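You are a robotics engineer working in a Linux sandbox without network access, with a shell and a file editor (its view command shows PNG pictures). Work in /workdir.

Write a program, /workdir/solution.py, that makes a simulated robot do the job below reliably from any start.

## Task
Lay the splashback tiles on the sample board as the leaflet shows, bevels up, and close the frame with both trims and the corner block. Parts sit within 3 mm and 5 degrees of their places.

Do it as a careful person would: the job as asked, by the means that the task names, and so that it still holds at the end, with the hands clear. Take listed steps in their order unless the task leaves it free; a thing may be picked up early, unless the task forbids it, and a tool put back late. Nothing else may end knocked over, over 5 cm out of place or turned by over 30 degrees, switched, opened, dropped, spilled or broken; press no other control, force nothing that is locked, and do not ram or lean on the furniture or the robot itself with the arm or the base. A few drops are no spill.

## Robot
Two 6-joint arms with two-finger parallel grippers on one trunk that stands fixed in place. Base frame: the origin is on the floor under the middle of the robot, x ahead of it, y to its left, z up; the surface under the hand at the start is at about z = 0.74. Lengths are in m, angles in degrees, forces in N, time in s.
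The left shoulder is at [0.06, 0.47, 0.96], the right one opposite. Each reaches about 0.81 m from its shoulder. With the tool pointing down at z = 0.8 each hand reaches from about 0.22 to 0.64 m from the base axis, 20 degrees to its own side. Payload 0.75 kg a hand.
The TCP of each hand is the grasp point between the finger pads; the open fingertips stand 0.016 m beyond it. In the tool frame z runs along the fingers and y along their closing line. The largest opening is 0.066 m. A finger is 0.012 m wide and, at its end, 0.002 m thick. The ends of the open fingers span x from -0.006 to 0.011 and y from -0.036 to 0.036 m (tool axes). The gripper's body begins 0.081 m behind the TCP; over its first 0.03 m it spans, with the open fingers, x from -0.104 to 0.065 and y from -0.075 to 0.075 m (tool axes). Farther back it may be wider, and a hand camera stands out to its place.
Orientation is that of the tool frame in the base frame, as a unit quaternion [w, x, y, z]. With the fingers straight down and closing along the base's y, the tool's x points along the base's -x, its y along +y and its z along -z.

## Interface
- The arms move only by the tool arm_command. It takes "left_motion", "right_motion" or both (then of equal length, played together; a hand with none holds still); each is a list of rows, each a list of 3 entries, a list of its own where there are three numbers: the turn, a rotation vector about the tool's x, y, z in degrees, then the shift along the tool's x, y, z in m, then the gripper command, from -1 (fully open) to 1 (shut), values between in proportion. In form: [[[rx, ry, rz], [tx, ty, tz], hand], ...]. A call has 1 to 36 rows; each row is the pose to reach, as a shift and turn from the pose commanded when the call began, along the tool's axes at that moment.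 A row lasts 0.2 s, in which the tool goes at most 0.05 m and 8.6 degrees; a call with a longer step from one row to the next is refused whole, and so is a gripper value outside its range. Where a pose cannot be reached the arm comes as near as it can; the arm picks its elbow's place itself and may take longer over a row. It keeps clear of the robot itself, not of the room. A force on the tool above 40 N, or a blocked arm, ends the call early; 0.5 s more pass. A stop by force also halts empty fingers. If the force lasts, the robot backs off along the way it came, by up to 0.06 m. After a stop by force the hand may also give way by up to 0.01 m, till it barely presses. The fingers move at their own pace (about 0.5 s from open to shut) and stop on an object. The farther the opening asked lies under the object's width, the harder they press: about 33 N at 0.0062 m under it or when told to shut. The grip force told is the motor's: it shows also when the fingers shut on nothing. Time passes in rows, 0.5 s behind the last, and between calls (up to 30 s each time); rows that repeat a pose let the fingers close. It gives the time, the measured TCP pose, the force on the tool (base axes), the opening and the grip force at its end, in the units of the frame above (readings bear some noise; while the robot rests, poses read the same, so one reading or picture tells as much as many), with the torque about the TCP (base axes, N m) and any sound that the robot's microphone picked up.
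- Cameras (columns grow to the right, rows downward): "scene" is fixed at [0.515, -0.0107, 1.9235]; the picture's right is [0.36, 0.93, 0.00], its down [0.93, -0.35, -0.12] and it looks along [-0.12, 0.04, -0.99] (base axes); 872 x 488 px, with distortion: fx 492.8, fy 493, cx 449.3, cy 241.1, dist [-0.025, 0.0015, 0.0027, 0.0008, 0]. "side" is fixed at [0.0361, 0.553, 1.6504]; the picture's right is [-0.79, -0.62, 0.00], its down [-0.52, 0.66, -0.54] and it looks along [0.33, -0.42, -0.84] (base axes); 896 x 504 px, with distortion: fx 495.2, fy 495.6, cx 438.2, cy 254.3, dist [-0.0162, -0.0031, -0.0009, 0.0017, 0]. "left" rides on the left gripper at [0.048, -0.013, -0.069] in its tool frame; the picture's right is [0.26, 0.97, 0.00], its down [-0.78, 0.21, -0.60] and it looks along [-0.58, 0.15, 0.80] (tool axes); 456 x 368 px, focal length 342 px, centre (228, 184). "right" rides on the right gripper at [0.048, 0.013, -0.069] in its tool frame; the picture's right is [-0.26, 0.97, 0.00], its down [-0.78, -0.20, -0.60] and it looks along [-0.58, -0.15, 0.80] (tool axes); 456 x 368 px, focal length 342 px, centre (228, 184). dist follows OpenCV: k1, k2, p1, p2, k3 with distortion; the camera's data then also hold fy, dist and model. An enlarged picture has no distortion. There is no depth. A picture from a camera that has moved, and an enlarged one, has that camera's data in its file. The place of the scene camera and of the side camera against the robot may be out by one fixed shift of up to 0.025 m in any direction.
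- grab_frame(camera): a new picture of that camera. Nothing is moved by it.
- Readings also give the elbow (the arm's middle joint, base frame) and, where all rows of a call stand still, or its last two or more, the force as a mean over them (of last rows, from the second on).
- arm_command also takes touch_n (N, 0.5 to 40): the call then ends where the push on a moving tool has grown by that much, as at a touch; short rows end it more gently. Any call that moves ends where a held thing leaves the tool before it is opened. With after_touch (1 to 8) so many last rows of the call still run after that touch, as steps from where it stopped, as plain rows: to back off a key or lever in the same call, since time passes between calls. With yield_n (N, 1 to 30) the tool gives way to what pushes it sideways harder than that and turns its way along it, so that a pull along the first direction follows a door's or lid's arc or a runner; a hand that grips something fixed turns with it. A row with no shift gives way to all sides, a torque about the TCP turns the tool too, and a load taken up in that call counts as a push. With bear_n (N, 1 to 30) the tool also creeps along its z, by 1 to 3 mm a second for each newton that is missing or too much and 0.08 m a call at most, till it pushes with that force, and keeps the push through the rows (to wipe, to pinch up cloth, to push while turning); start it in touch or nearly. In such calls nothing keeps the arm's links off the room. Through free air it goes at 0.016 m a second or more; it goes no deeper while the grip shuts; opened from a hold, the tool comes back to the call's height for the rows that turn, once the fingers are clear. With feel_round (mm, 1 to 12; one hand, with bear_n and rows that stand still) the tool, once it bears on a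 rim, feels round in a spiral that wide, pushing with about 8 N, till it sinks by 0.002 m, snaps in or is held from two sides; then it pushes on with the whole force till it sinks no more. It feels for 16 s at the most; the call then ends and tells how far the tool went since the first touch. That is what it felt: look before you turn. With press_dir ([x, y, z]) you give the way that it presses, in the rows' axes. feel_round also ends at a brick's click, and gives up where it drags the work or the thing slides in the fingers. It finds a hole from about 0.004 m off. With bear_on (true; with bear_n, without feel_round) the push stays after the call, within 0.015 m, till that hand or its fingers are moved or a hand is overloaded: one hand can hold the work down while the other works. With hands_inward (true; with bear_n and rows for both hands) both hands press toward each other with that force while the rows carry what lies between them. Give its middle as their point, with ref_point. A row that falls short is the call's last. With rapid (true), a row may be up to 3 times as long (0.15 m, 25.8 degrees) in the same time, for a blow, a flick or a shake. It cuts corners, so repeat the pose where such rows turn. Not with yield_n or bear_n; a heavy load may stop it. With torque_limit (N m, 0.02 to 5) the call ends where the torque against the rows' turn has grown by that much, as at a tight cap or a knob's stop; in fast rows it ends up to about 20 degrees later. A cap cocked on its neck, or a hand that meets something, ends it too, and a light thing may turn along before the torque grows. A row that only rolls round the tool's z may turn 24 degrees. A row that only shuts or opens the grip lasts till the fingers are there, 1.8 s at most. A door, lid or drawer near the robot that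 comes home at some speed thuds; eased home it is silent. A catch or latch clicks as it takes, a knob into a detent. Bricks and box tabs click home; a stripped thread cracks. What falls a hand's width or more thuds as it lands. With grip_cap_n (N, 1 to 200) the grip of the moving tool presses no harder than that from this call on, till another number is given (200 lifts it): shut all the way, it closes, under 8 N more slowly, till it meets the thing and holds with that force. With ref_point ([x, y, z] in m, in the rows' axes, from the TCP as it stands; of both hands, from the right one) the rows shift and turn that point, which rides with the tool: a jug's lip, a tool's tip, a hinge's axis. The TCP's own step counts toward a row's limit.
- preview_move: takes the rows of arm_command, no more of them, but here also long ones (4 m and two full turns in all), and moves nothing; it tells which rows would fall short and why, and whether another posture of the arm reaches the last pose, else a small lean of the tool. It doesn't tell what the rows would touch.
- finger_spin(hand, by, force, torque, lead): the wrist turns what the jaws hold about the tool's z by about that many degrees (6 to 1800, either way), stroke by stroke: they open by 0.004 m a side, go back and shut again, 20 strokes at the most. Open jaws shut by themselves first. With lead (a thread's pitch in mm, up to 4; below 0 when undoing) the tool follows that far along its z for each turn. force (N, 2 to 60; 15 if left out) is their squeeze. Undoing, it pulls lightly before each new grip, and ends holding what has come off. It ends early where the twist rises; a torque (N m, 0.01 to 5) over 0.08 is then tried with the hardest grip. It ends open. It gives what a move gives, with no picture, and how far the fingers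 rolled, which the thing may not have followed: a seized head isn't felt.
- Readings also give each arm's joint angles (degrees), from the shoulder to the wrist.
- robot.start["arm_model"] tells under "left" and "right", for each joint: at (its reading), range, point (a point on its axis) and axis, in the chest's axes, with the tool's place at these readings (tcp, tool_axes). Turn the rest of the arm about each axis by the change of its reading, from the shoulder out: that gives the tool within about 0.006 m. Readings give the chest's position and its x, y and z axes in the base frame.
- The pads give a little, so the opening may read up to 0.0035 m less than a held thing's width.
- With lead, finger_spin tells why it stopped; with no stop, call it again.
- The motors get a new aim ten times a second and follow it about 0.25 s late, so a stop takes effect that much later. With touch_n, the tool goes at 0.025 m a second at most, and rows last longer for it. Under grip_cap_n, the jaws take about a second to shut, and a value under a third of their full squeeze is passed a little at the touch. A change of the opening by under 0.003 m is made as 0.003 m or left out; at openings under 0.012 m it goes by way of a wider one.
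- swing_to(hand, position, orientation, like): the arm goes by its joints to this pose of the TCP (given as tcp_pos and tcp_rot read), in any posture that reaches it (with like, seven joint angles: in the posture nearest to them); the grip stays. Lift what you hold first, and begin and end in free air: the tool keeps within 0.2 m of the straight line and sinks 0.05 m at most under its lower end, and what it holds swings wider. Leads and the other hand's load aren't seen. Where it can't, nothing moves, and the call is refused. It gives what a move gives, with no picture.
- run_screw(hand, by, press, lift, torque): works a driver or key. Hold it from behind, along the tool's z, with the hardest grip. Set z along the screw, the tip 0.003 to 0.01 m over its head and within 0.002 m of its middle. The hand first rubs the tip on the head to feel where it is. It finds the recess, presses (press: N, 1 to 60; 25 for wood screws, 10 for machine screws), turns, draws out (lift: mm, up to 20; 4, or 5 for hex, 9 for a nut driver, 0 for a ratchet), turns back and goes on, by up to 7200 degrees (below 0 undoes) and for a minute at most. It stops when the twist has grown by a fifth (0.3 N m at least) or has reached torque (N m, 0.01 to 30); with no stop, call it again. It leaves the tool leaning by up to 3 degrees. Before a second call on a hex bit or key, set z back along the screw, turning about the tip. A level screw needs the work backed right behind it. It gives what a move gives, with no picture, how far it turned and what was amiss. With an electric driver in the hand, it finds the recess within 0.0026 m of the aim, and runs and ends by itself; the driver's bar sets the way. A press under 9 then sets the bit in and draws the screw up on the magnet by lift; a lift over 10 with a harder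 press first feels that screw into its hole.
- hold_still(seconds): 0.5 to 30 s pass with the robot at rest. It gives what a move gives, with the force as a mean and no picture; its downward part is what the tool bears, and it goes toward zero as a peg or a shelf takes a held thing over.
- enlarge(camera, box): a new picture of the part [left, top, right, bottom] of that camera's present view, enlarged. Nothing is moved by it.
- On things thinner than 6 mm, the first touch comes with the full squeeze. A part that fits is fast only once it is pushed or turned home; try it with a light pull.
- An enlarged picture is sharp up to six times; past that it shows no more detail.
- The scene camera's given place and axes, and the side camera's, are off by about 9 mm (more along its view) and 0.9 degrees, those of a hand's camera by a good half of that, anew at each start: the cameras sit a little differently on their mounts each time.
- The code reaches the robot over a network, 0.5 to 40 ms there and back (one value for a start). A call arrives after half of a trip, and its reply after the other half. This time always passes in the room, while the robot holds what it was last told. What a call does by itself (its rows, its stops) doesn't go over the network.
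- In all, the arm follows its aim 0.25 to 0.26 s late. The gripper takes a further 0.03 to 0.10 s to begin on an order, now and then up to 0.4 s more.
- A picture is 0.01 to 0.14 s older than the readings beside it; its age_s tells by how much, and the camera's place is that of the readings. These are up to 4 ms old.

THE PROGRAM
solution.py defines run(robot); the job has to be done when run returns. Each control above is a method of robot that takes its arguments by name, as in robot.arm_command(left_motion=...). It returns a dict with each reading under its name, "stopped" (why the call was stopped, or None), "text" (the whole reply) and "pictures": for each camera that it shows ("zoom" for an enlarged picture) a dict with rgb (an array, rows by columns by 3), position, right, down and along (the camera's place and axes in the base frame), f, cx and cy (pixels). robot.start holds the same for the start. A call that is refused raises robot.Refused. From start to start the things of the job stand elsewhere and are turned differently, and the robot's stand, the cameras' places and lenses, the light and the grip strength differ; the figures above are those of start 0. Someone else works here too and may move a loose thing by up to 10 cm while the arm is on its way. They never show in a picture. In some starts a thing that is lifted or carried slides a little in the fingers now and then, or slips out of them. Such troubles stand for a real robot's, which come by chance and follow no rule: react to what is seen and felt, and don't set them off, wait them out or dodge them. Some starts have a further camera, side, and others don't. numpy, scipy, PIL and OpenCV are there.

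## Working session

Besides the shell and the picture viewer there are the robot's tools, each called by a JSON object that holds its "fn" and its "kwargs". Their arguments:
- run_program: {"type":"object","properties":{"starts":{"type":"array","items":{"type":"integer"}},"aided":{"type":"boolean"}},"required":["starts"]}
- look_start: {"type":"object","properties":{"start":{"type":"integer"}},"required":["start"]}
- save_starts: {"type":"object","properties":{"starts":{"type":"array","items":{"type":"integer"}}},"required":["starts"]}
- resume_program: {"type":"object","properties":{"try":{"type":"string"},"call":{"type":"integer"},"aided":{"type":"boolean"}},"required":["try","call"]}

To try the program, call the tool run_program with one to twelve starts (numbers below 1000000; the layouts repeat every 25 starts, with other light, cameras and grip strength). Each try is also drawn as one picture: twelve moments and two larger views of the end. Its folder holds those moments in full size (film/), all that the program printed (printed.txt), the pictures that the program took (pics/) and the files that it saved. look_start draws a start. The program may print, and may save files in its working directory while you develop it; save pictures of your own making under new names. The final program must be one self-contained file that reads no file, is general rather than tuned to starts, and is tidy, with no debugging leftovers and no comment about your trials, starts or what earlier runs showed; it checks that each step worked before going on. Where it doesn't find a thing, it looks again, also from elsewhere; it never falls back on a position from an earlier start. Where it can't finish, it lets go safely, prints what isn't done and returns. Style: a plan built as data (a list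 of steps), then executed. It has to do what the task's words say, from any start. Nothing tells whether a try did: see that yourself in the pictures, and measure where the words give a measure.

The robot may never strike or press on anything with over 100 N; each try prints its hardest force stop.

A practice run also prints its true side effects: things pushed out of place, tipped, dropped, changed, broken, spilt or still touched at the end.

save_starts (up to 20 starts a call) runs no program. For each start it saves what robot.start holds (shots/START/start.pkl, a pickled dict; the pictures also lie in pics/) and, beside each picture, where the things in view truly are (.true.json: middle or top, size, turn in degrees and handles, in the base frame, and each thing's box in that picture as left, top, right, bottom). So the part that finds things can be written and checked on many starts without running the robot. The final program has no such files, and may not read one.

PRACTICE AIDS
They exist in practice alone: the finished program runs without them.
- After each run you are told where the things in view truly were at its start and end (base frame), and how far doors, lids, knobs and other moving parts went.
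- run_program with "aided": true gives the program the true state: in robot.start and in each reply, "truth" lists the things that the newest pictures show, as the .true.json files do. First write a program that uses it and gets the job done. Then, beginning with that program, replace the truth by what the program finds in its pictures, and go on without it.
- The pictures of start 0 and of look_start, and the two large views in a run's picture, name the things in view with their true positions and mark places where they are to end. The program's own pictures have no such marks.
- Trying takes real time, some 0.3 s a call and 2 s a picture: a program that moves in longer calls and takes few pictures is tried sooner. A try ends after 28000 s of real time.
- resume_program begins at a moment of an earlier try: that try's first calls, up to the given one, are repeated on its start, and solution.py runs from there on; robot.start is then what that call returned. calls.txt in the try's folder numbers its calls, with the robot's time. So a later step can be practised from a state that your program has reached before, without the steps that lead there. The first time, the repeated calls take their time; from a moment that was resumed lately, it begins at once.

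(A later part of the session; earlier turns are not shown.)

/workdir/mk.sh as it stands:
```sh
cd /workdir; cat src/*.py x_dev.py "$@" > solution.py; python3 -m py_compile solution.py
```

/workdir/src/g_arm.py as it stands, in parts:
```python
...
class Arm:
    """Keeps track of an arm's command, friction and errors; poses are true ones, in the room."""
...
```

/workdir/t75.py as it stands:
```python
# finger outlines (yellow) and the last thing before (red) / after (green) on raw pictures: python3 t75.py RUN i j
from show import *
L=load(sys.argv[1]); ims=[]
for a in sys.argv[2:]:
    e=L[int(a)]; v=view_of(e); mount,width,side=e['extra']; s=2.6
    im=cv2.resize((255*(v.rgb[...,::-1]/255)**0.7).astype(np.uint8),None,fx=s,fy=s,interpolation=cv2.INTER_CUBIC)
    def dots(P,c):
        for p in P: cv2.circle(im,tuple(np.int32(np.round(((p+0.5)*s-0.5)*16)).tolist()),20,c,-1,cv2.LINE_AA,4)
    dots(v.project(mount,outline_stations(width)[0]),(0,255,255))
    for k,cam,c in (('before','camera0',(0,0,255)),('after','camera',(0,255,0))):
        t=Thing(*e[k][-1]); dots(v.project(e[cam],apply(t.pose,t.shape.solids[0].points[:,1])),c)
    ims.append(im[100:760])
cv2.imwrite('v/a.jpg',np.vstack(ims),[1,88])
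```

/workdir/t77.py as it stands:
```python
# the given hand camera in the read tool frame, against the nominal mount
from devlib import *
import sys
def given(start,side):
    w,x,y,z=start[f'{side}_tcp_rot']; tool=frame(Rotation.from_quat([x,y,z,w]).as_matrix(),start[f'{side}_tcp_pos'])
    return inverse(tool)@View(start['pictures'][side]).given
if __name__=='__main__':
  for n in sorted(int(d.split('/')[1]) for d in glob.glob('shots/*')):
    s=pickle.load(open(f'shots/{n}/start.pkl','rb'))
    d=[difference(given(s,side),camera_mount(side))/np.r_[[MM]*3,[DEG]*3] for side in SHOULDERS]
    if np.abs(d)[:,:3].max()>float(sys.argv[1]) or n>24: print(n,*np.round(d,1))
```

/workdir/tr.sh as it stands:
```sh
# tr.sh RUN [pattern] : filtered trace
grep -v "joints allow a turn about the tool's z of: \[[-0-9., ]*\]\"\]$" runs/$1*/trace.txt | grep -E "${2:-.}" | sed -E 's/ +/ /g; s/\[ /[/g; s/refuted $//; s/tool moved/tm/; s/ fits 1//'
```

```bash
cd /workdir && cat src/h_plan.py
```

```text
# ---------------------------------------------------------------- the hand's shape and reach

DOWN = np.diag([-1.0, 1.0, -1.0])
FINGER_SHELL = np.array([(x, y, 15.7 - back) for back in (0, 2.5, 5, 8, 12, 17, 23, 30, 40)
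                         for x in np.linspace(-2.2 - 0.36 * back, 8.7 + 0.2 * back, 5)
                         for y in (0, 1.9 + 0.44 * back)] + lattice((-32, 32, 4), (0, 26, 2), (-48, -48, 1))) * MM
BODY = [np.array(part) * MM for part in (
    lattice((-32, 32, 3), (-77, 77, 9), (-104, -74, 2)), lattice((33, 69, 4), (-30, 30, 5), (-92, -59, 2)),
    [(x, y, z) for x, z in ((-70, -83), (-106, -83), (-124, -108), (-90, -130), (-30, -100)) for y in (-24, 0, 24)],
    lattice((-45, 45, 3), (-35, 35, 2), (-200, -110, 4)))]
PLATE_FRONT, PLATE_TOP, COLUMN_RADIUS = 0.186, 0.845, 0.094
JOINT_EASE = np.array([10, 2, 6, 25, 10, 20]) * DEG


def hand_points(width):
    return np.vstack([finger(FINGER_SHELL, -1, width), finger(FINGER_SHELL, 1, width), *BODY])


def crowding(gap):
    """What a narrow gap costs."""
    return (max(3.5 * MM - gap, 0) / (1.5 * MM)) ** 2 if gap > 1.0 * MM else np.inf


def body_gap(arm, q, points):
    """How far these points of the tool stay from the arm's column and the plate on which it stands."""
    points = apply(forward(arm.side, q), points)
    return min(np.maximum(points[:, 0] - PLATE_FRONT, points[:, 2] - PLATE_TOP).min(),
               np.hypot(*(points - SHOULDERS[arm.side]).T[:2]).min() - COLUMN_RADIUS)


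def strain(arm, pose):
    """What a pose costs the arm: more near its limits and where it has had trouble, and endless beyond the limits."""
    q = arm.joints_at(pose)
    room = np.minimum(q - JOINT_LOW, JOINT_HIGH - q)
    if room.min() <= 0:
        return np.inf
    troubles = sum(np.abs((q - there) * JOINT_LEVER).max() < 0.05 for there in arm.troubles)
    return 0.6 * np.exp(-room / JOINT_EASE).sum() + 0.05 * q[3] ** 2 + 0.02 * q[5] ** 2 \
        + crowding(body_gap(arm, q, HAND) / 3 + MM) + 0.5 * troubles ** 3


def grip_styles(shape):
    """(cost, tool pose in the thing's frame) of the ways to take it across its width."""
    length, tall = shape.size[0], shape.size[2] > TILE_HEIGHT
    height = 6.5 * MM if tall else 1.6 * MM
    offsets = (0, -0.15, 0.15, -0.3, 0.3) if shape.size[1] < 0.1 * length else (0, -0.13, 0.13)
    tilts = np.array([0, 12, 22, 30, 37, 43, -12, -22, -30, -35]) * DEG
    rolls = np.array([0, -6, 6] if tall else [0]) * DEG
    styles = []
    for tilt, roll, offset in itertools.product(tilts, rolls, offsets):
        rotation = rot_x(roll) @ rot_y(-tilt) @ DOWN
        tip = np.array([offset * length, 0, height + 5.5 * MM * abs(np.sin(tilt))])
        cost = 1.3 * tilt ** 2 + 0.2 * (tilt < 0) + 25 * abs(roll) + 15 * offset ** 2 + 10 * abs(offset) * length
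        styles.append((cost, frame(rotation, tip - rotation @ TIP)))
    return styles


def squared(grip):
    """The grip as the pads make it: the thing midway between them, its width along their closing line."""
    held = inverse(grip)
    along, across = unit(held[:3, 0] * (1, 0, 1)), np.array([0, np.sign(held[1, 1]), 0])
    return inverse(frame(np.c_[along, across, np.cross(along, across)], held[:3, 3] * (1, 0, 1)))


def leanings():
    """Tool orientations, leaning to all sides and spun all round."""
    leans = [np.eye(3)] + [turn(heading(side * DEG) * tilt * DEG)
                           for tilt in (15, 25, 33, 40, 46) for side in range(0, 360, 15)]
    return np.array([lean @ rot_z(spin * DEG) @ DOWN for lean in leans for spin in range(0, 360, 30)])


LEANINGS = leanings()
HAND = hand_points(OPEN)
SHUT_FINGERS = hand_points(0.0)[:2 * len(FINGER_SHELL)]
GRASP_ROOM, RELEASE_ROOM = 11 * MM, 7 * MM
PUSH_HEIGHT, PUSH_RUN_UP = 2.8 * MM, 4 * MM
DRAG_LENGTH, DRAG_LAG = 75 * MM, 5 * MM
# The turns that take a toppled part well past its balance, so that it falls on to its face when let go.
TIPPING = {"corner block": rot_y(68 * DEG), "long trim": rot_x(50 * DEG), "short trim": rot_x(50 * DEG)}
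# (cost, spin, lean, distance back, distance inward) of the places to look from, the cheapest first.
LOOKOUTS = sorted((abs(spin) / 20 + abs(lean) / 12 + 20 * back + 10 * abs(pull), spin * DEG, lean * DEG, back, pull)
                  for spin in (0, -25, 25, -50, 50, -90, 90) for lean in (0, 12, -12, 24)
                  for back in (0, 0.025, 0.05, 0.09) for pull in np.arange(-0.06, 0.13, 0.02))
# Pairs of joint steps by which a route may leave its start and come to its goal: raised, or drawn in.
DETOURS = sorted(itertools.product(np.array([(0, 0, 0, 0, 0, 0), (0, -10, 0, 0, 10, 0), (0, -22, 0, 0, 22, 0),
                                             (0, -12, 18, 0, -4, 0), (0, -25, 37, 0, -8, 0),
                                             (0, -40, 60, 0, -12, 0)]) * DEG, repeat=2),
                 key=lambda pair: np.abs(pair).sum())


def fingertip(rotation, direction):
    """From the TCP to where the shut fingers first meet a tile's side, at the height of their lowest corner."""
    points = SHUT_FINGERS @ rotation.T
    lowest = points[:, 2].min()
    points = points[points[:, 2] < lowest + TILE_HEIGHT - BEVEL[1] - PUSH_HEIGHT + 0.5 * MM]
    lead = points @ direction
    point = points[lead > lead.max() - 0.6 * MM].mean(0)
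    return np.r_[(point + direction * (lead.max() - point @ direction))[:2], lowest]


# ---------------------------------------------------------------- planning

@dataclass
class Carry:
    """The pose is the part's present one, turned within its symmetry so that the grip fits it."""
    cost: float
    arm: Arm
    part: Thing
    pose: np.ndarray
    grip: np.ndarray
    spots: list


@dataclass
class Stroke:
    """A move of the shut fingertips against a part, from the tool pose start by shift."""
    cost: float
    arm: Arm
    part: Thing
    start: np.ndarray
    shift: np.ndarray


@dataclass
class Spot:
    """A pose in which a part may be left; one that goes on pins is let go above it, and drops."""
    cost: float
    pose: np.ndarray
    drop: float = 0.0


NO_STROKE = Stroke(np.inf, None, None, None, None)


def cheapest(options):
    best = min(options, key=lambda option: option.cost, default=None)
    return best if best and best.cost < np.inf else None


class Planner:
    """Chooses grips, spots and strokes that the arms can reach and that touch nothing else."""

    def __init__(self, room, arms):
        self.room, self.arms = room, arms

    def change(self, arm):
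        return 0.5 * any(other.busy for other in self.arms if other is not arm)

    def hold(self, arm, part, grip, spots, taking=False):
        """(cost, spot, the part's pose there) of the best spot at which to have the part in this grip."""
        points = hand_points(part.shape.size[1] + (GRASP_ROOM if taking else RELEASE_ROOM))
        best = (np.inf, None, None)
        for spot in spots:
            for turned in part.shape.turns if spot.cost < best[0] else ():
                pose = spot.pose @ turned
                tool = shifted(pose @ grip, UP * spot.drop)
                cost = spot.cost + strain(arm, tool) + 0.1 * (part is arm.load) * (1 - pose[:3, 0] @ part.pose[:3, 0])
                if cost < best[0]:
                    placed, level = apply(tool, points), self.room.support(pose[:3, 3])
                    body_height = placed[len(SHUT_FINGERS):, 2].min() - level
                    cost += crowding(min(self.room.clearance(placed, level, part), body_height / 3))
                if cost < best[0]:
                    best = (cost, spot, pose)
        return best

    def holds(self, part, spots, taking=False):
        """The same for each arm and style of grip that is possible at all."""
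        found = {(arm, k): self.hold(arm, part, grip if taking else squared(grip), spots, taking)
                 for arm in self.arms for k, (_, grip) in enumerate(grip_styles(part.shape))}
        return {key: hold for key, hold in found.items() if hold[0] < np.inf}

    def join(self, part, takes, puts, spots):
        styles = grip_styles(part.shape)
        return cheapest(Carry(takes[arm, k][0] + puts[arm, k][0] + styles[k][0] + self.change(arm), arm, part,
                              takes[arm, k][2], styles[k][1], spots)
                        for arm, k in takes if (arm, k) in puts)

    def carry(self, parts, spots):
        """The best way to bring one of the parts to one of the spots, if need be by way of a free place."""
        puts = self.holds(parts[0], spots)
        takes = {part: self.holds(part, [Spot(0, part.pose)], True) for part in parts}
        direct = cheapest(filter(None, (self.join(part, takes[part], puts, spots) for part in parts)))
        if direct or not puts or not any(takes.values()):
            return direct
        relays = []
        for spot in self.free_spots(parts[0]):
            midway = self.holds(parts[0], [spot], True)
            onward = self.join(parts[0], midway, puts, spots)
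            for part in parts if onward else ():
                relay = self.join(part, takes[part], midway, [spot])
                if relay:
                    relay.cost += onward.cost
                    relays.append(relay)
            if len(relays) >= 12 * len(parts):
                break
        return cheapest(relays)

    def gap(self, part, pose):
        return self.room.clearance(apply(pose, part.shape.sole), self.room.support(pose[:3, 3]), part)

    def free_spots(self, part, near=(0.3, 0), margin=8 * MM):
        """Free places on the table or the slab, the nearest first."""
        places = itertools.product(np.arange(0.25, 0.6, 0.0125), np.arange(-0.36, 0.37, 0.03))
        for x, y in sorted(places, key=lambda place: np.hypot(*np.subtract(place, near[:2]) * (1, 1.5))):
            level = self.room.support(np.array([x, y, 0]))
            for yaw in np.arange(0, part.shape.period, 30 * DEG):
                pose = flat(x, y, level, yaw)
                if apply(pose, part.shape.corners)[:, 0].min() > self.room.front and self.gap(part, pose) > margin \
                        and all(self.room.support(point) == level for point in apply(pose, 0.6 * part.shape.corners)):
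                    yield Spot(0, pose)

    def table_spots(self, part, **options):
        spots = (spot for spot in self.free_spots(part, **options) if spot.pose[2, 3] == TABLE_Z)
        return list(itertools.islice(spots, 120))

    def tipped_spots(self, part):
        """Spots in which a toppled part stands on an edge, about to fall on to its face."""
        tips = [frame(rotation, UP * -(part.shape.corners @ rotation[2]).min())
                for rotation in (TIPPING[part.kind], TIPPING[part.kind].T)]
        return [Spot(0, spot.pose @ tip)
                for spot in self.table_spots(part, near=part.place + (0.03, 0, 0), margin=25 * MM) for tip in tips]

    def sweep(self, part, start, end):
        """The least gap beside a part that slides from start to end."""
        count = int(np.linalg.norm(end[:3, 3] - start[:3, 3]) / (8 * MM)) + 3
        return min(self.gap(part, between(start, end, share)) for share in np.linspace(0, 1, count)[1:])

    def staging(self, part, goal):
        """Spots short of a tile's goal, where the fingers may find room and from which it can be pushed home."""
        offsets = [(-back, side) for back in (8, 10, 12, 14, 17, 21, 27, 35, 45, 60, 75, 90, 105)
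                   for side in (0, -1.5, -2, -2.5, -3, -3.5, 2)]
        offsets += [(-back, way * side) for side in (8, 10, 12, 14, 17, 21) for way in (-1, 1) for back in (2, 3)]
        spots = []
        for offset in np.array(offsets) * MM:
            pose, lane = (shifted(goal, self.room.board.pose[:3, :2] @ shift)
                          for shift in (offset, np.where(np.abs(offset) < 5 * MM, offset, np.sign(offset) * 5 * MM)))
            cost = np.abs(offset).max() / 0.03 + np.abs(offset).min() / 0.02 + crowding(self.gap(part, pose))
            if cost < np.inf and self.room.support(pose[:3, 3]) > TABLE_Z:
                cost += max(1 - self.sweep(part, pose, lane) / (2 * MM), 0) ** 2
            if cost < 8 and self.room.support(pose[:3, 3]) > TABLE_Z:
                spots.append(Spot(cost, pose))
        return sorted(spots, key=lambda spot: spot.cost)

    def stroke(self, part, costs, contacts, offset, shift):
        """The best stroke from one of the (cost, point) contacts; costs rate LEANINGS, offset places the TCP."""
        level, points, options = self.room.support(part.place), hand_points(0.0), []
        for arm, (extra, point) in itertools.product(self.arms, contacts):
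            wrists = [p - LEANINGS @ (TIP + UP * WRIST_TO_TCP) - SHOULDERS[arm.side] for p in (point, point + shift)]
            for k in np.flatnonzero(np.linalg.norm(wrists, axis=2).max(0) < UPPER_ARM + FOREARM + 0.02):
                options.append((costs[k] + extra + self.change(arm), k, arm, point))
        best = NO_STROKE
        for cost, k, arm, point in sorted(options, key=lambda option: option[0]):
            if cost >= best.cost:
                break
            start = frame(LEANINGS[k], point - offset(LEANINGS[k]))
            end = shifted(start, shift)
            cost += max(strain(arm, pose) for pose in (start, end))
            if cost < best.cost:
                cost += crowding(min(self.room.clearance(apply(pose, points), level, part) for pose in (start, end)))
            if cost < best.cost:
                best = Stroke(cost, arm, part, start, shift)
        return cheapest([best])

    def push(self, tile, goal, extra):
        """(stroke, direction, expected pose) of the next push on a tile's side that brings it nearer its goal."""
        error = (goal[:3, 3] - tile.place) * (1, 1, 0)
        twist = wrap(yaw_of(goal) - yaw_of(tile.pose), tile.shape.period)
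        if abs(twist) > 20 * DEG or not self.room.rests(tile) or self.room.support(tile.place) == TABLE_Z:
            return None
        half = np.array(tile.shape.size[:2]) / 2
        faces = [(heading(yaw_of(tile.pose) + k * np.pi / 2), *np.roll(half, k)) for k in range(4)]
        for ahead, depth, width in sorted(faces, key=lambda face: -error @ face[0] - abs(twist) * face[2] / 2):
            aside, left = np.cross(UP, ahead), error @ ahead
            if left + abs(twist) * width < 0.6 * MM or left < -0.5 * MM or left < 0.15 * abs(error @ aside):
                continue
            along = max(left, 0.3 * MM) if left < 25 * MM else min(left - 12 * MM, 35 * MM)
            moves = [np.clip(error @ aside + lane, -0.4 * along, 0.4 * along)
                     for lane in ((0,) if left < 25 * MM else (0, -3 * MM, 3 * MM))]
            ends = [nudged(tile.pose, np.r_[ahead * along + aside * across, 0, 0, twist]) for across in moves]
            gaps = [min(self.sweep(tile, tile.pose, end), 2.5 * MM) for end in ends]
            across, end = moves[np.argmax(gaps)], ends[np.argmax(gaps)]
            if max(gaps) < -3 * MM and along > 6 * MM:
                continue
            gyration = depth ** 2 + width ** 2
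            ideal = np.clip(-(gyration * twist + depth * across) / along, 9 * MM - width, width - 9 * MM)
            shift = ahead * (along - ideal * twist + PUSH_RUN_UP + extra) + aside * (across - depth * twist)
            face = tile.place - ahead * (depth + PUSH_RUN_UP) + UP * PUSH_HEIGHT
            contacts = [(abs(slide) * (along / gyration / (2 * DEG) + 20), face + aside * (ideal + slide))
                        for slide in np.arange(-28, 29, 7) * MM if abs(ideal + slide) < width - 4 * MM]
            costs = 1 - LEANINGS[:, 2, 2] ** 2 + 0.6 * np.abs(LEANINGS[:, :, 0] @ ahead) \
                + 3 * np.maximum(0.35 - LEANINGS[:, :, 2] @ ahead, 0)
            stroke = self.stroke(tile, costs, contacts, partial(fingertip, direction=ahead), shift)
            if stroke:
                return stroke, ahead, end
        return None

    def press(self, part, contacts, shift):
        """A stroke that bears on the part's top at one of the (cost, distance along it) contacts.

        It draws the part from a little behind its middle, so that a trim does not roll over.
        """
        def lowest(rotation):
            points = SHUT_FINGERS @ rotation.T
            return points[points[:, 2] < points[:, 2].min() + 0.6 * MM].mean(0)

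        costs = 1.5 * (1 - LEANINGS[:, 2, 2] ** 2) + np.abs(LEANINGS[:, 2, 0])
        contacts = [(cost, apply(part.pose, (along, 0, part.shape.size[2])) - unit(shift) * 5 * MM)
                    for cost, along in contacts]
        return self.stroke(part, costs, contacts, lowest, shift)

    def drag(self, part, spots):
        """The next stroke that draws a part toward a place where it can be taken, or taken better."""
        puts, styles = self.holds(part, spots), grip_styles(part.shape)
        takeable = self.holds(part, [Spot(0, part.pose)], True)
        if not puts or takeable and self.room.support(part.place) > TABLE_Z:
            return None
        relay = np.inf if takeable else 5
        reach, now = max(part.shape.size[0] / 2 - 10 * MM, 0), self.gap(part, part.pose)
        contacts = [(0.3 * abs(share), share * reach) for share in (0, -0.5, 0.5, -1, 1)]
        front = min(self.room.front, apply(part.pose, part.shape.corners)[:, 0].min())
        best = NO_STROKE
        for length, angle in itertools.product((0.025, 0.05, 0.08, 0.12, 0.17, 0.25), np.arange(0, 360, 30) * DEG):
            end, cost = shifted(part.pose, heading(angle) * length), length / 0.03
            if cost < best.cost and apply(end, part.shape.corners)[:, 0].min() > front:
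                cost += 2 * np.exp((min(now, 0) - self.sweep(part, part.pose, end)) / (3 * MM))
                takes = self.holds(part, [Spot(0, end)], True) if cost < min(best.cost, 30) else {}
                cost += min((take[0] + styles[k][0] + min(puts.get((arm, k), [np.inf])[0], relay)
                             for (arm, k), take in takes.items()), default=np.inf)
                shift = heading(angle) * min(length + DRAG_LAG, DRAG_LENGTH)
                stroke = cost < best.cost and self.press(part, contacts, shift)
                if stroke and cost + stroke.cost < best.cost:
                    best = replace(stroke, cost=cost + stroke.cost)
        return cheapest([best])

    def lookout(self, arm, rotation, point, distance=0.075):
        """A tool pose, turned about like this, from which the hand's camera shows the point; None if there is none."""
        best = Spot(np.inf, None)
        inward = unit((SHOULDERS[arm.side] - point) * (1, 1, 0))
        for cost, spin, lean, back, pull in LOOKOUTS:
            if cost >= best.cost:
                break
            turned = turn(np.cross(UP, inward) * lean) @ rot_z(spin) @ rotation
            pose = frame(turned, point - turned @ (-0.012 - 0.2 * back, 0, distance + back) + inward * pull)
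            pose = shifted(pose, UP * max(self.room.ceiling - apply(pose, HAND)[:, 2].min(), 0))
            x, y, depth = apply(inverse(pose @ arm.mount), point)
            cost += 8 * (max(-y / depth - 0.25, 0) + max(abs(x) / depth - 0.3, 0))
            if cost < best.cost and strain(arm, pose) < 4 and self.room.headroom(apply(pose, HAND)) > 0:
                best = Spot(cost, pose)
        return best.pose

    def route(self, arm, start, goal, points):
        """Joint angles from start to goal that keep these points of the tool clear of everything."""
        def gap(q):
            return min(self.room.headroom(apply(arm.tool_at(q), points)), body_gap(arm, q, points))

        wanted, best = min(gap(start), gap(goal), 20 * MM) - 2 * MM, (-np.inf, None)
        for out, back in DETOURS:
            knots = np.array([start, *np.clip([start + out, goal + back], JOINT_LOW, JOINT_HIGH), goal])
            times = np.r_[0, np.cumsum(np.abs(np.diff(knots, axis=0) * (1.6, 1.6, 1.3, 1, 1, 1)).max(1) + 1e-6)]
            shares = np.linspace(0, 1, int(times[-1] / (5.5 * DEG)) + 4)[1:]
            shares = (shares + (1 - np.cos(shares * np.pi)) / 2) / 2
            path = np.array([np.interp(shares * times[-1], times, column) for column in knots.T]).T
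            for q in path[:-1]:
                tool = arm.tool_at(q)
                lift = self.room.ceiling - apply(tool, points)[:, 2].min()
                q[1] -= max(lift, 0) / np.linalg.norm((tool[:3, 3] - SHOULDERS[arm.side])[:2])
            best = max(best, (min(map(gap, path)), list(path)), key=lambda pair: pair[0])
            if best[0] >= wanted:
                break
        return best[1]
```

```bash
cd /workdir && for r in 036_start190 036_start195 037_start188 037_start199; do bash tr.sh $r | grep -B1 "trouble in put the black" | grep look | cut -c1-200; done; python3 t75.py 037_start199 129
```

```text
 715.7 413 look#109 True share 0.93 of 332 tm [0.1 0.4 -0.3] [-0.1 0.1 0.1] black tile [39. 13.] [40. 13.] vs guess [0.5 3. 1.7 -0.3 0.2 0.1] b(-138.6 -52.0 39.0 | -0.4 -0.2 -90.1) slot[-14.3 -2.1 27.
 729.4 459 look#136 True share 0.98 of 184 tm [-0.6 0.6 -0.1] [0.2 0.2 0.1] black tile [33. 13.] [36. 13.] vs guess [-0.4 6.2 4. -1.3 0.1 0.1] b(-140.5 -48.7 40.9 | -0.5 -1.0 -89.9) slot[-16.2 1.2 29.
 603.2 377 look#103 True share 0.99 of 140 tm [-0.2 -0.1 -0.5] [-0. 0. -0.] black tile [35. 13.] [36. 13.] vs guess [0.5 1.2 2.3 0.9 0.1 -0.1] b(-136.5 -50.9 40.9 | -0.1 1.0 -90.2) slot[-12.3 -1. 29.3
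 771.3 478 look#129 True share 0.90 of 243 tm [-0. 0.2 -0.5] [-0.2 0.1 0.1] black tile [32. 13.] [36. 13.] vs guess [0.4 3.1 -1.4 3.6 0.2 0.1] b(-160.7 -248.2 36.2 | -0.3 3.8 -90.0) slot[-36.4 -0.3 24
```

View /workdir/v/a.jpg

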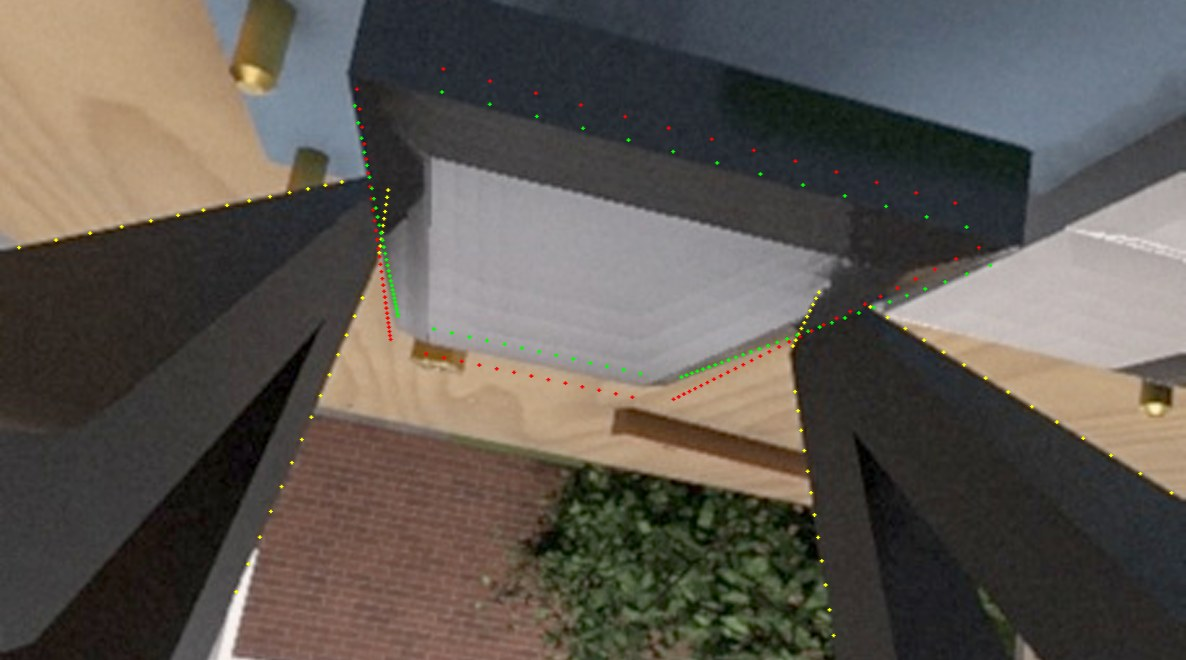

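```bash
cd /workdir
bash mk.sh && awk 'length>120' src/*.py
```

```text
(no output)
```

{"fn": "run_program", "kwargs": {"starts": [188,16,19,200,201,202,203,204]}}

```text
start 188: the program ran to its end; ended at 1377 s after 896 calls; force stops 0; side effects: none; picture: runs/041_start188/film.png
truly, at the start (base frame, m): black tile middle [0.294, 0.477, 0.745], turned 172.0 degrees; black tile middle [0.427, 0.36, 0.745], turned 39.0 degrees; black tile middle [0.311, -0.163, 0.745], turned -159.0 degrees; grey half tile middle [0.382, -0.4, 0.745], turned -90.0 degrees; grey tile middle [0.299, 0.34, 0.745], turned -88.0 degrees; grey tile middle [0.458, 0.508, 0.745], turned -90.0 degrees; grey half tile middle [0.516, -0.143, 0.745], turned -80.0 degrees; black tile middle [0.544, 0.394, 0.745], turned -113.0 degrees; green tile middle [0.347, -0.277, 0.745], turned -102.0 degrees; black tile middle [0.657, 0.425, 0.745], turned 128.0 degrees; grey half tile middle [0.416, -0.14, 0.745], turned -9.0 degrees; grey tile middle [0.391, 0.519, 0.745], turned -90.0 degrees; grey tile middle [0.552, 0.577, 0.745], turned -68.0 degrees; grey half tile middle [0.636, -0.175, 0.745], turned -86.0 degrees; short oak trim middle [0.617, -0.333, 0.747], turned -32.0 degrees; long oak trim middle [0.299, 0.044, 0.747], turned 106.0 degrees
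truly, at the end (base frame, m): black tile middle [0.442, 0.002, 0.757], turned -90.0 degrees; black tile middle [0.441, 0.2, 0.757], turned -90.0 degrees; black tile middle [0.54, 0.002, 0.757], turned 90.0 degrees; grey half tile middle [0.392, 0.224, 0.757], turned 0.0 degrees; grey tile middle [0.392, 0.051, 0.757], turned -90.0 degrees; grey tile middle [0.491, 0.052, 0.757], turned 90.0 degrees; grey half tile middle [0.491, -0.023, 0.757], turned 0.0 degrees; black tile middle [0.54, 0.2, 0.757], turned -90.0 degrees; green tile middle [0.441, 0.101, 0.757], turned 90.0 degrees; black tile middle [0.54, 0.101, 0.757], turned 90.0 degrees; grey half tile middle [0.491, 0.224, 0.757], turned 0.0 degrees; grey tile middle [0.391, 0.151, 0.757], turned 90.0 degrees; grey tile middle [0.491, 0.15, 0.757], turned -90.0 degrees; grey half tile middle [0.392, -0.023, 0.757], turned -89.0 degrees; short oak trim middle [0.465, -0.057, 0.759], turned 0.0 degrees; long oak trim middle [0.357, 0.1, 0.759], turned 90.0 degrees
[217 s, call 125] Trouble: the black tile has gone from under the hand.
[1376 s, call 896] All tiles are laid and the frame is closed.
cpu 134 s

start 16: the program ran to its end; ended at 3173 s after 1800 calls; force stops 0; side effects: panel tile2 is still touched; picture: runs/041_start16/film.png
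truly, at the start (base frame, m): black tile middle [0.437, 0.366, 0.745], turned 87.0 degrees; black tile middle [0.446, 0.114, 0.745], turned -87.0 degrees; black tile middle [0.341, -0.51, 0.745], turned 3.0 degrees; grey half tile middle [0.525, -0.409, 0.745], turned 22.0 degrees; grey tile middle [0.355, 0.157, 0.745], turned -116.0 degrees; grey tile middle [0.521, 0.248, 0.745], turned -84.0 degrees; grey half tile middle [0.366, -0.409, 0.745], turned -111.0 degrees; black tile middle [0.667, 0.142, 0.745], turned -142.0 degrees; green tile middle [0.379, -0.657, 0.745], turned 39.0 degrees; black tile middle [0.713, 0.275, 0.745], turned -130.0 degrees; grey half tile middle [0.613, -0.623, 0.745], turned -115.0 degrees; grey tile middle [0.442, 0.251, 0.745], turned -90.0 degrees; grey tile middle [0.558, 0.106, 0.745], turned -101.0 degrees; grey half tile middle [0.444, -0.483, 0.745], turned -12.0 degrees; short oak trim middle [0.648, -0.505, 0.747], turned 18.0 degrees; long oak trim middle [0.332, -0.085, 0.747], turned -84.0 degrees
truly, at the end (base frame, m): black tile middle [0.437, 0.366, 0.745], turned 87.0 degrees; black tile middle [0.435, 0.092, 0.745], turned -60.0 degrees; black tile middle [0.472, -0.431, 0.75], turned -32.0 degrees; grey half tile middle [0.525, -0.409, 0.745], turned 22.0 degrees; grey tile middle [0.355, 0.157, 0.745], turned -116.0 degrees; grey tile middle [0.521, 0.248, 0.745], turned -84.0 degrees; grey half tile middle [0.366, -0.409, 0.745], turned -111.0 degrees; black tile middle [0.667, 0.142, 0.745], turned -142.0 degrees; green tile middle [0.379, -0.657, 0.745], turned 39.0 degrees; black tile middle [0.713, 0.275, 0.745], turned -130.0 degrees; grey half tile middle [0.613, -0.623, 0.745], turned -115.0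 degrees; grey tile middle [0.442, 0.251, 0.745], turned -90.0 degrees; grey tile middle [0.536, 0.121, 0.745], turned -60.0 degrees; grey half tile middle [0.444, -0.483, 0.745], turned -12.0 degrees; short oak trim middle [0.648, -0.505, 0.747], turned 18.0 degrees; long oak trim middle [0.523, -0.36, 0.748], turned 0.0 degrees
[99 s, call 54] Trouble: the right arm was stopped: stopped in row 14 (right hand): the held thing left the tool; the commanded pose is now the measured one.
[699 s, call 390] Trouble: the black tile in row 1, place 1 does not go home.
[1299 s, call 721] Trouble: the black tile in row 1, place 1 does not go home.
[1529 s, call 854] Trouble: the right arm was stopped: stopped in row 6 (right hand): the held thing left the tool; the commanded pose is now the measured one.
[2196 s, call 1226] Trouble: the black tile in row 1, place 1 does not go home.
[2363 s, call 1331] Trouble: the right arm was stopped: stopped in row 4 (right hand): the held thing left the tool; the commanded pose is now the measured one.
[2586 s, call 1460] Trouble: the left arm was stopped: stopped in row 5 (left hand): the held thing left the tool; the commanded pose is now the measured one.
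[3014 s, call 1700] Trouble: the left arm was stopped: stopped in row 7 (left hand): the held thing left the tool; the commanded pose is now the measured one.
dev abort
cpu 892 s

start 19: the program ran to its end; ended at 1467 s after 971 calls; force stops 0; side effects: none; picture: runs/041_start19/film.png
truly, at the start (base frame, m): black tile middle [0.36, 0.338, 0.745], turned 111.0 degrees; black tile middle [0.442, 0.214, 0.745], turned -79.0 degrees; black tile middle [0.335, -0.275, 0.745], turned -97.0 degrees; grey half tile middle [0.634, -0.317, 0.745], turned 106.0 degrees; grey tile middle [0.329, 0.208, 0.745], turned -85.0 degrees; grey tile middle [0.527, 0.363, 0.745], turned -103.0 degrees; grey half tile middle [0.644, -0.421, 0.745], turned -79.0 degrees; black tile middle [0.63, 0.197, 0.745], turned -86.0 degrees; green tile middle [0.429, -0.526, 0.745], turned -15.0 degrees; black tile middle [0.733, 0.372, 0.745], turned -96.0 degrees; grey half tile middle [0.358, -0.398, 0.745], turned -13.0 degrees; grey tile middle [0.472, 0.5, 0.745], turned 158.0 degrees; grey tile middle [0.538, 0.214, 0.745], turned -97.0 degrees; grey half tile middle [0.494, -0.343, 0.745], turned 136.0 degrees; short oak trim middle [0.531, -0.526, 0.747], turned -105.0 degrees; long oak trim middle [0.313, -0.027, 0.747], turned -91.0 degrees
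truly, at the end (base frame, m): black tile middle [0.59, 0.05, 0.757], turned -90.0 degrees; black tile middle [0.59, -0.149, 0.757], turned -90.0 degrees; black tile middle [0.59, -0.05, 0.757], turned 90.0 degrees; grey half tile middle [0.442, -0.174, 0.757], turned 89.0 degrees; grey tile middle [0.442, -0.1, 0.757], turned 89.0 degrees; grey tile middle [0.541, -0.099, 0.757], turned -90.0 degrees; grey half tile middle [0.541, -0.173, 0.757], turned 0.0 degrees; black tile middle [0.491, 0.049, 0.757], turned -90.0 degrees; green tile middle [0.492, -0.049, 0.757], turned 90.0 degrees; black tile middle [0.492, -0.149, 0.757], turned -90.0 degrees; grey half tile middle [0.441, 0.074, 0.757], turned -180.0 degrees; grey tile middle [0.442, 0.001, 0.757], turned 90.0 degrees; grey tile middle [0.541, 0.0, 0.757], turned -90.0 degrees; grey half tile middle [0.541, 0.074, 0.757], turned 90.0 degrees; short oak trim middle [0.515, -0.207, 0.759], turned -180.0 degrees; long oak trim middle [0.407, -0.05, 0.759], turned -90.0 degrees
[1467 s, call 971] All tiles are laid and the frame is closed.
cpu 139 s

start 200: the program ran to its end; ended at 1547 s after 914 calls; force stops 0; side effects: none; picture: runs/041_start200/film.png
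truly, at the start (base frame, m): black tile middle [0.401, 0.487, 0.745], turned 167.0 degrees; black tile middle [0.432, 0.247, 0.745], turned 84.0 degrees; black tile middle [0.524, -0.291, 0.745], turned -160.0 degrees; grey half tile middle [0.411, -0.275, 0.745], turned -2.0 degrees; grey tile middle [0.325, 0.184, 0.745], turned -111.0 degrees; grey tile middle [0.535, 0.343, 0.745], turned -84.0 degrees; grey half tile middle [0.418, -0.362, 0.745], turned -116.0 degrees; black tile middle [0.649, 0.209, 0.745], turned 28.0 degrees; green tile middle [0.415, -0.502, 0.745], turned -83.0 degrees; black tile middle [0.635, 0.336, 0.745], turned 125.0 degrees; grey half tile middle [0.336, -0.31, 0.745], turned -144.0 degrees; grey tile middle [0.428, 0.36, 0.745], turned 3.0 degrees; grey tile middle [0.541, 0.201, 0.745], turned -99.0 degrees; grey half tile middle [0.677, -0.339, 0.745], turned -143.0 degrees; short oak trim middle [0.61, -0.38, 0.747], turned -90.0 degrees; long oak trim middle [0.308, -0.065, 0.747], turned -89.0 degrees
truly, at the end (base frame, m): black tile middle [0.492, 0.05, 0.757], turned -90.0 degrees; black tile middle [0.59, -0.148, 0.757], turned 90.0 degrees; black tile middle [0.59, -0.049, 0.757], turned 90.0 degrees; grey half tile middle [0.541, 0.075, 0.757], turned 180.0 degrees; grey tile middle [0.541, -0.099, 0.757], turned -90.0 degrees; grey tile middle [0.442, 0.0, 0.757], turned -90.0 degrees; grey half tile middle [0.541, -0.173, 0.757], turned 0.0 degrees; black tile middle [0.492, -0.148, 0.757], turned -90.0 degrees; green tile middle [0.492, -0.049, 0.757], turned 90.0 degrees; black tile middle [0.59, 0.05, 0.757], turned 90.0 degrees; grey half tile middle [0.442, 0.074, 0.757], turned 0.0 degrees; grey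 tile middle [0.442, -0.1, 0.757], turned 90.0 degrees; grey tile middle [0.541, 0.0, 0.757], turned -90.0 degrees; grey half tile middle [0.442, -0.173, 0.757], turned 180.0 degrees; short oak trim middle [0.515, -0.206, 0.759], turned -180.0 degrees; long oak trim middle [0.408, -0.05, 0.759], turned -90.0 degrees
[1203 s, call 709] Trouble: the grey tile does not lie well in the fingers.
[1233 s, call 730] Trouble: the left arm was stopped: stopped in row 5 (left hand): the held thing left the tool; the commanded pose is now the measured one.
[1547 s, call 914] All tiles are laid and the frame is closed.
cpu 265 s

start 201: the program ran to its end; ended at 1514 s after 956 calls; force stops 0; side effects: none; picture: runs/041_start201/film.png
truly, at the start (base frame, m): black tile middle [0.339, 0.401, 0.745], turned -48.0 degrees; black tile middle [0.44, 0.215, 0.745], turned -89.0 degrees; black tile middle [0.364, -0.449, 0.745], turned 139.0 degrees; grey half tile middle [0.666, -0.305, 0.745], turned -71.0 degrees; grey tile middle [0.353, 0.216, 0.745], turned -108.0 degrees; grey tile middle [0.514, 0.363, 0.745], turned -85.0 degrees; grey half tile middle [0.509, -0.355, 0.745], turned -20.0 degrees; black tile middle [0.733, 0.282, 0.745], turned -78.0 degrees; green tile middle [0.525, -0.52, 0.745], turned 110.0 degrees; black tile middle [0.628, 0.353, 0.745], turned 18.0 degrees; grey half tile middle [0.488, -0.257, 0.745], turned -82.0 degrees; grey tile middle [0.431, 0.367, 0.745], turned -91.0 degrees; grey tile middle [0.544, 0.206, 0.745], turned -17.0 degrees; grey half tile middle [0.741, -0.407, 0.745], turned 144.0 degrees; short oak trim middle [0.6, -0.393, 0.747], turned -91.0 degrees; long oak trim middle [0.368, -0.163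, 0.747], turned -76.0 degrees
truly, at the end (base frame, m): black tile middle [0.59, 0.05, 0.757], turned 90.0 degrees; black tile middle [0.59, -0.149, 0.757], turned -90.0 degrees; black tile middle [0.59, -0.049, 0.757], turned 90.0 degrees; grey half tile middle [0.442, 0.074, 0.757], turned -90.0 degrees; grey tile middle [0.442, -0.1, 0.757], turned 90.0 degrees; grey tile middle [0.541, 0.0, 0.757], turned -90.0 degrees; grey half tile middle [0.541, -0.173, 0.757], turned 90.0 degrees; black tile middle [0.492, -0.148, 0.757], turned -90.0 degrees; green tile middle [0.492, -0.049, 0.757], turned -90.0 degrees; black tile middle [0.492, 0.05, 0.757], turned -90.0 degrees; grey half tile middle [0.541, 0.074, 0.757], turned 90.0 degrees; grey tile middle [0.541, -0.099, 0.757], turned -90.0 degrees; grey tile middle [0.442, 0.0, 0.757], turned -89.0 degrees; grey half tile middle [0.443, -0.174, 0.757], turned -180.0 degrees; short oak trim middle [0.515, -0.207, 0.759], turned 180.0 degrees; long oak trim middle [0.407, -0.05, 0.759], turned -90.0 degrees
[89 s, call 46] Trouble: the black tile has gone from under the hand.
[1514 s, call 956] All tiles are laid and the frame is closed.
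cpu 135 s

start 202: the program ran to its end; ended at 1581 s after 1025 calls; force stops 0; side effects: none; picture: runs/041_start202/film.png
truly, at the start (base frame, m): black tile middle [0.357, 0.377, 0.745], turned -129.0 degrees; black tile middle [0.446, 0.136, 0.745], turned -84.0 degrees; black tile middle [0.336, -0.359, 0.745], turned 106.0 degrees; grey half tile middle [0.581, -0.395, 0.745], turned -9.0 degrees; grey tile middle [0.344, 0.119, 0.745], turned -95.0 degrees; grey tile middle [0.543, 0.317, 0.745], turned -90.0 degrees; grey half tile middle [0.715, -0.423, 0.745], turned -109.0 degrees; black tile middle [0.681, 0.152, 0.745], turned 129.0 degrees; green tile middle [0.377, -0.503, 0.745], turned -82.0 degrees; black tile middle [0.735, 0.311, 0.745], turned -172.0 degrees; grey half tile middle [0.422, -0.353, 0.745], turned -164.0 degrees; grey tile middle [0.459, 0.294, 0.745], turned -92.0 degrees; grey tile middle [0.558, 0.124, 0.745], turned -59.0 degrees; grey half tile middle [0.477, -0.43, 0.745], turned -83.0 degrees; short oak trim middle [0.428, -0.607, 0.747], turned -177.0 degrees; long oak trim middle [0.33, -0.128, 0.747], turned 96.0 degrees
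truly, at the end (base frame, m): black tile middle [0.59, -0.248, 0.757], turned -90.0 degrees; black tile middle [0.59, -0.15, 0.757], turned -90.0 degrees; black tile middle [0.59, -0.051, 0.757], turned -90.0 degrees; grey half tile middle [0.541, -0.026, 0.757], turned 0.0 degrees; grey tile middle [0.541, -0.1, 0.757], turned -90.0 degrees; grey tile middle [0.541, -0.199, 0.757], turned -90.0 degrees; grey half tile middle [0.442, -0.274, 0.757], turned -90.0 degrees; black tile middle [0.492, -0.249, 0.757], turned 90.0 degrees; green tile middle [0.492, -0.15, 0.757], turned -90.0 degrees; black tile middle [0.492, -0.051, 0.757], turned 90.0 degrees; grey half tile middle [0.443, -0.026, 0.757], turned 90.0 degrees; grey tile middle [0.442, -0.1, 0.757], turned -90.0 degrees; grey tile middle [0.443, -0.2, 0.757], turned -90.0 degrees; grey half tile middle [0.541, -0.273, 0.757], turned 0.0 degrees; short oak trim middle [0.515, -0.307, 0.759], turned 180.0 degrees; long oak trim middle [0.408, -0.15, 0.759], turned 90.0 degrees
[1581 s, call 1025] All tiles are laid and the frame is closed.
cpu 149 s

start 203: the program ran to its end; ended at 1606 s after 1078 calls; force stops 0; side effects: none; picture: runs/041_start203/film.png
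truly, at the start (base frame, m): black tile middle [0.384, 0.435, 0.745], turned 125.0 degrees; black tile middle [0.73, 0.39, 0.745], turned -86.0 degrees; black tile middle [0.406, -0.299, 0.745], turned -143.0 degrees; grey half tile middle [0.396, -0.506, 0.745], turned -25.0 degrees; grey tile middle [0.396, 0.285, 0.745], turned -84.0 degrees; grey tile middle [0.497, 0.199, 0.745], turned -60.0 degrees; grey half tile middle [0.596, -0.344, 0.745], turned 11.0 degrees; black tile middle [0.68, 0.244, 0.745], turned -38.0 degrees; green tile middle [0.5, -0.547, 0.745], turned 25.0 degrees; black tile middle [0.617, 0.401, 0.745], turned 115.0 degrees; grey half tile middle [0.481, -0.405, 0.745], turned 97.0 degrees; grey tile middle [0.501, 0.339, 0.745], turned -100.0 degrees; grey tile middle [0.497, 0.438, 0.745], turned 2.0 degrees; grey half tile middle [0.58, -0.436, 0.745], turned 50.0 degrees; short oak trim middle [0.719, -0.406, 0.747], turned 50.0 degrees; long oak trim middle [0.387, -0.058, 0.747], turned -85.0 degrees
truly, at the end (base frame, m): black tile middle [0.542, 0.05, 0.757], turned -90.0 degrees; black tile middle [0.542, -0.148, 0.757], turned -90.0 degrees; black tile middle [0.64, -0.049, 0.757], turned 90.0 degrees; grey half tile middle [0.492, -0.174, 0.757], turned 0.0 degrees; grey tile middle [0.493, 0.001, 0.757], turned 90.0 degrees; grey tile middle [0.591, -0.099, 0.757], turned 90.0 degrees; grey half tile middle [0.591, 0.074, 0.757], turned 90.0 degrees; black tile middle [0.64, -0.148, 0.757], turned -90.0 degrees; green tile middle [0.542, -0.05, 0.757], turned -90.0 degrees; black tile middle [0.64, 0.05, 0.757], turned 90.0 degrees; grey half tile middle [0.491, 0.074, 0.757], turned -90.0 degrees; grey tile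 middle [0.591, 0.001, 0.757], turned 90.0 degrees; grey tile middle [0.493, -0.1, 0.757], turned 90.0 degrees; grey half tile middle [0.591, -0.173, 0.757], turned -180.0 degrees; short oak trim middle [0.565, -0.207, 0.759], turned 0.0 degrees; long oak trim middle [0.457, -0.051, 0.759], turned -90.0 degrees
[458 s, call 329] Trouble: the half tile cannot be set down as it is held.
[1606 s, call 1078] All tiles are laid and the frame is closed.
cpu 150 s

start 204: the program ran to its end; ended at 1413 s after 932 calls; force stops 0; side effects: none; picture: runs/041_start204/film.png
truly, at the start (base frame, m): black tile middle [0.612, 0.344, 0.745], turned -67.0 degrees; black tile middle [0.414, 0.066, 0.745], turned 88.0 degrees; black tile middle [0.469, -0.488, 0.745], turned 94.0 degrees; grey half tile middle [0.392, -0.394, 0.745], turned 26.0 degrees; grey tile middle [0.401, 0.184, 0.745], turned 23.0 degrees; grey tile middle [0.727, 0.237, 0.745], turned 160.0 degrees; grey half tile middle [0.681, -0.333, 0.745], turned -116.0 degrees; black tile middle [0.612, 0.091, 0.745], turned -80.0 degrees; green tile middle [0.441, -0.586, 0.745], turned -5.0 degrees; black tile middle [0.424, 0.349, 0.745], turned -174.0 degrees; grey half tile middle [0.595, -0.544, 0.745], turned -133.0 degrees; grey tile middle [0.386, 0.273, 0.745], turned -175.0 degrees; grey tile middle [0.53, 0.161, 0.745], turned -96.0 degrees; grey half tile middle [0.759, -0.549, 0.745], turned 14.0 degrees; short oak trim middle [0.622, -0.416, 0.747], turned -13.0 degrees; long oak trim middle [0.355, -0.112, 0.747], turned -93.0 degrees
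truly, at the end (base frame, m): black tile middle [0.491, -0.05, 0.757], turned -90.0 degrees; black tile middle [0.59, -0.05, 0.757], turned 90.0 degrees; black tile middle [0.59, -0.149, 0.757], turned -90.0 degrees; grey half tile middle [0.441, -0.025, 0.757], turned 0.0 degrees; grey tile middle [0.541, -0.198, 0.757], turned -90.0 degrees; grey tile middle [0.442, -0.2, 0.757], turned -91.0 degrees; grey half tile middle [0.541, -0.025, 0.757], turned 0.0 degrees; black tile middle [0.491, -0.249, 0.757], turned -90.0 degrees; green tile middle [0.491, -0.149, 0.757], turned 90.0 degrees; black tile middle [0.59, -0.249, 0.757], turned -90.0 degrees; grey half tile middle [0.54, -0.273, 0.757], turned 179.0 degrees; grey tile middle [0.441, -0.099, 0.757], turned -90.0 degrees; grey tile middle [0.541, -0.099, 0.757], turned -90.0 degrees; grey half tile middle [0.441, -0.273, 0.757], turned 179.0 degrees; short oak trim middle [0.516, -0.307, 0.759], turned 0.0 degrees; long oak trim middle [0.407, -0.15, 0.759], turned 90.0 degrees
[1412 s, call 932] All tiles are laid and the frame is closed.
cpu 120 s
```

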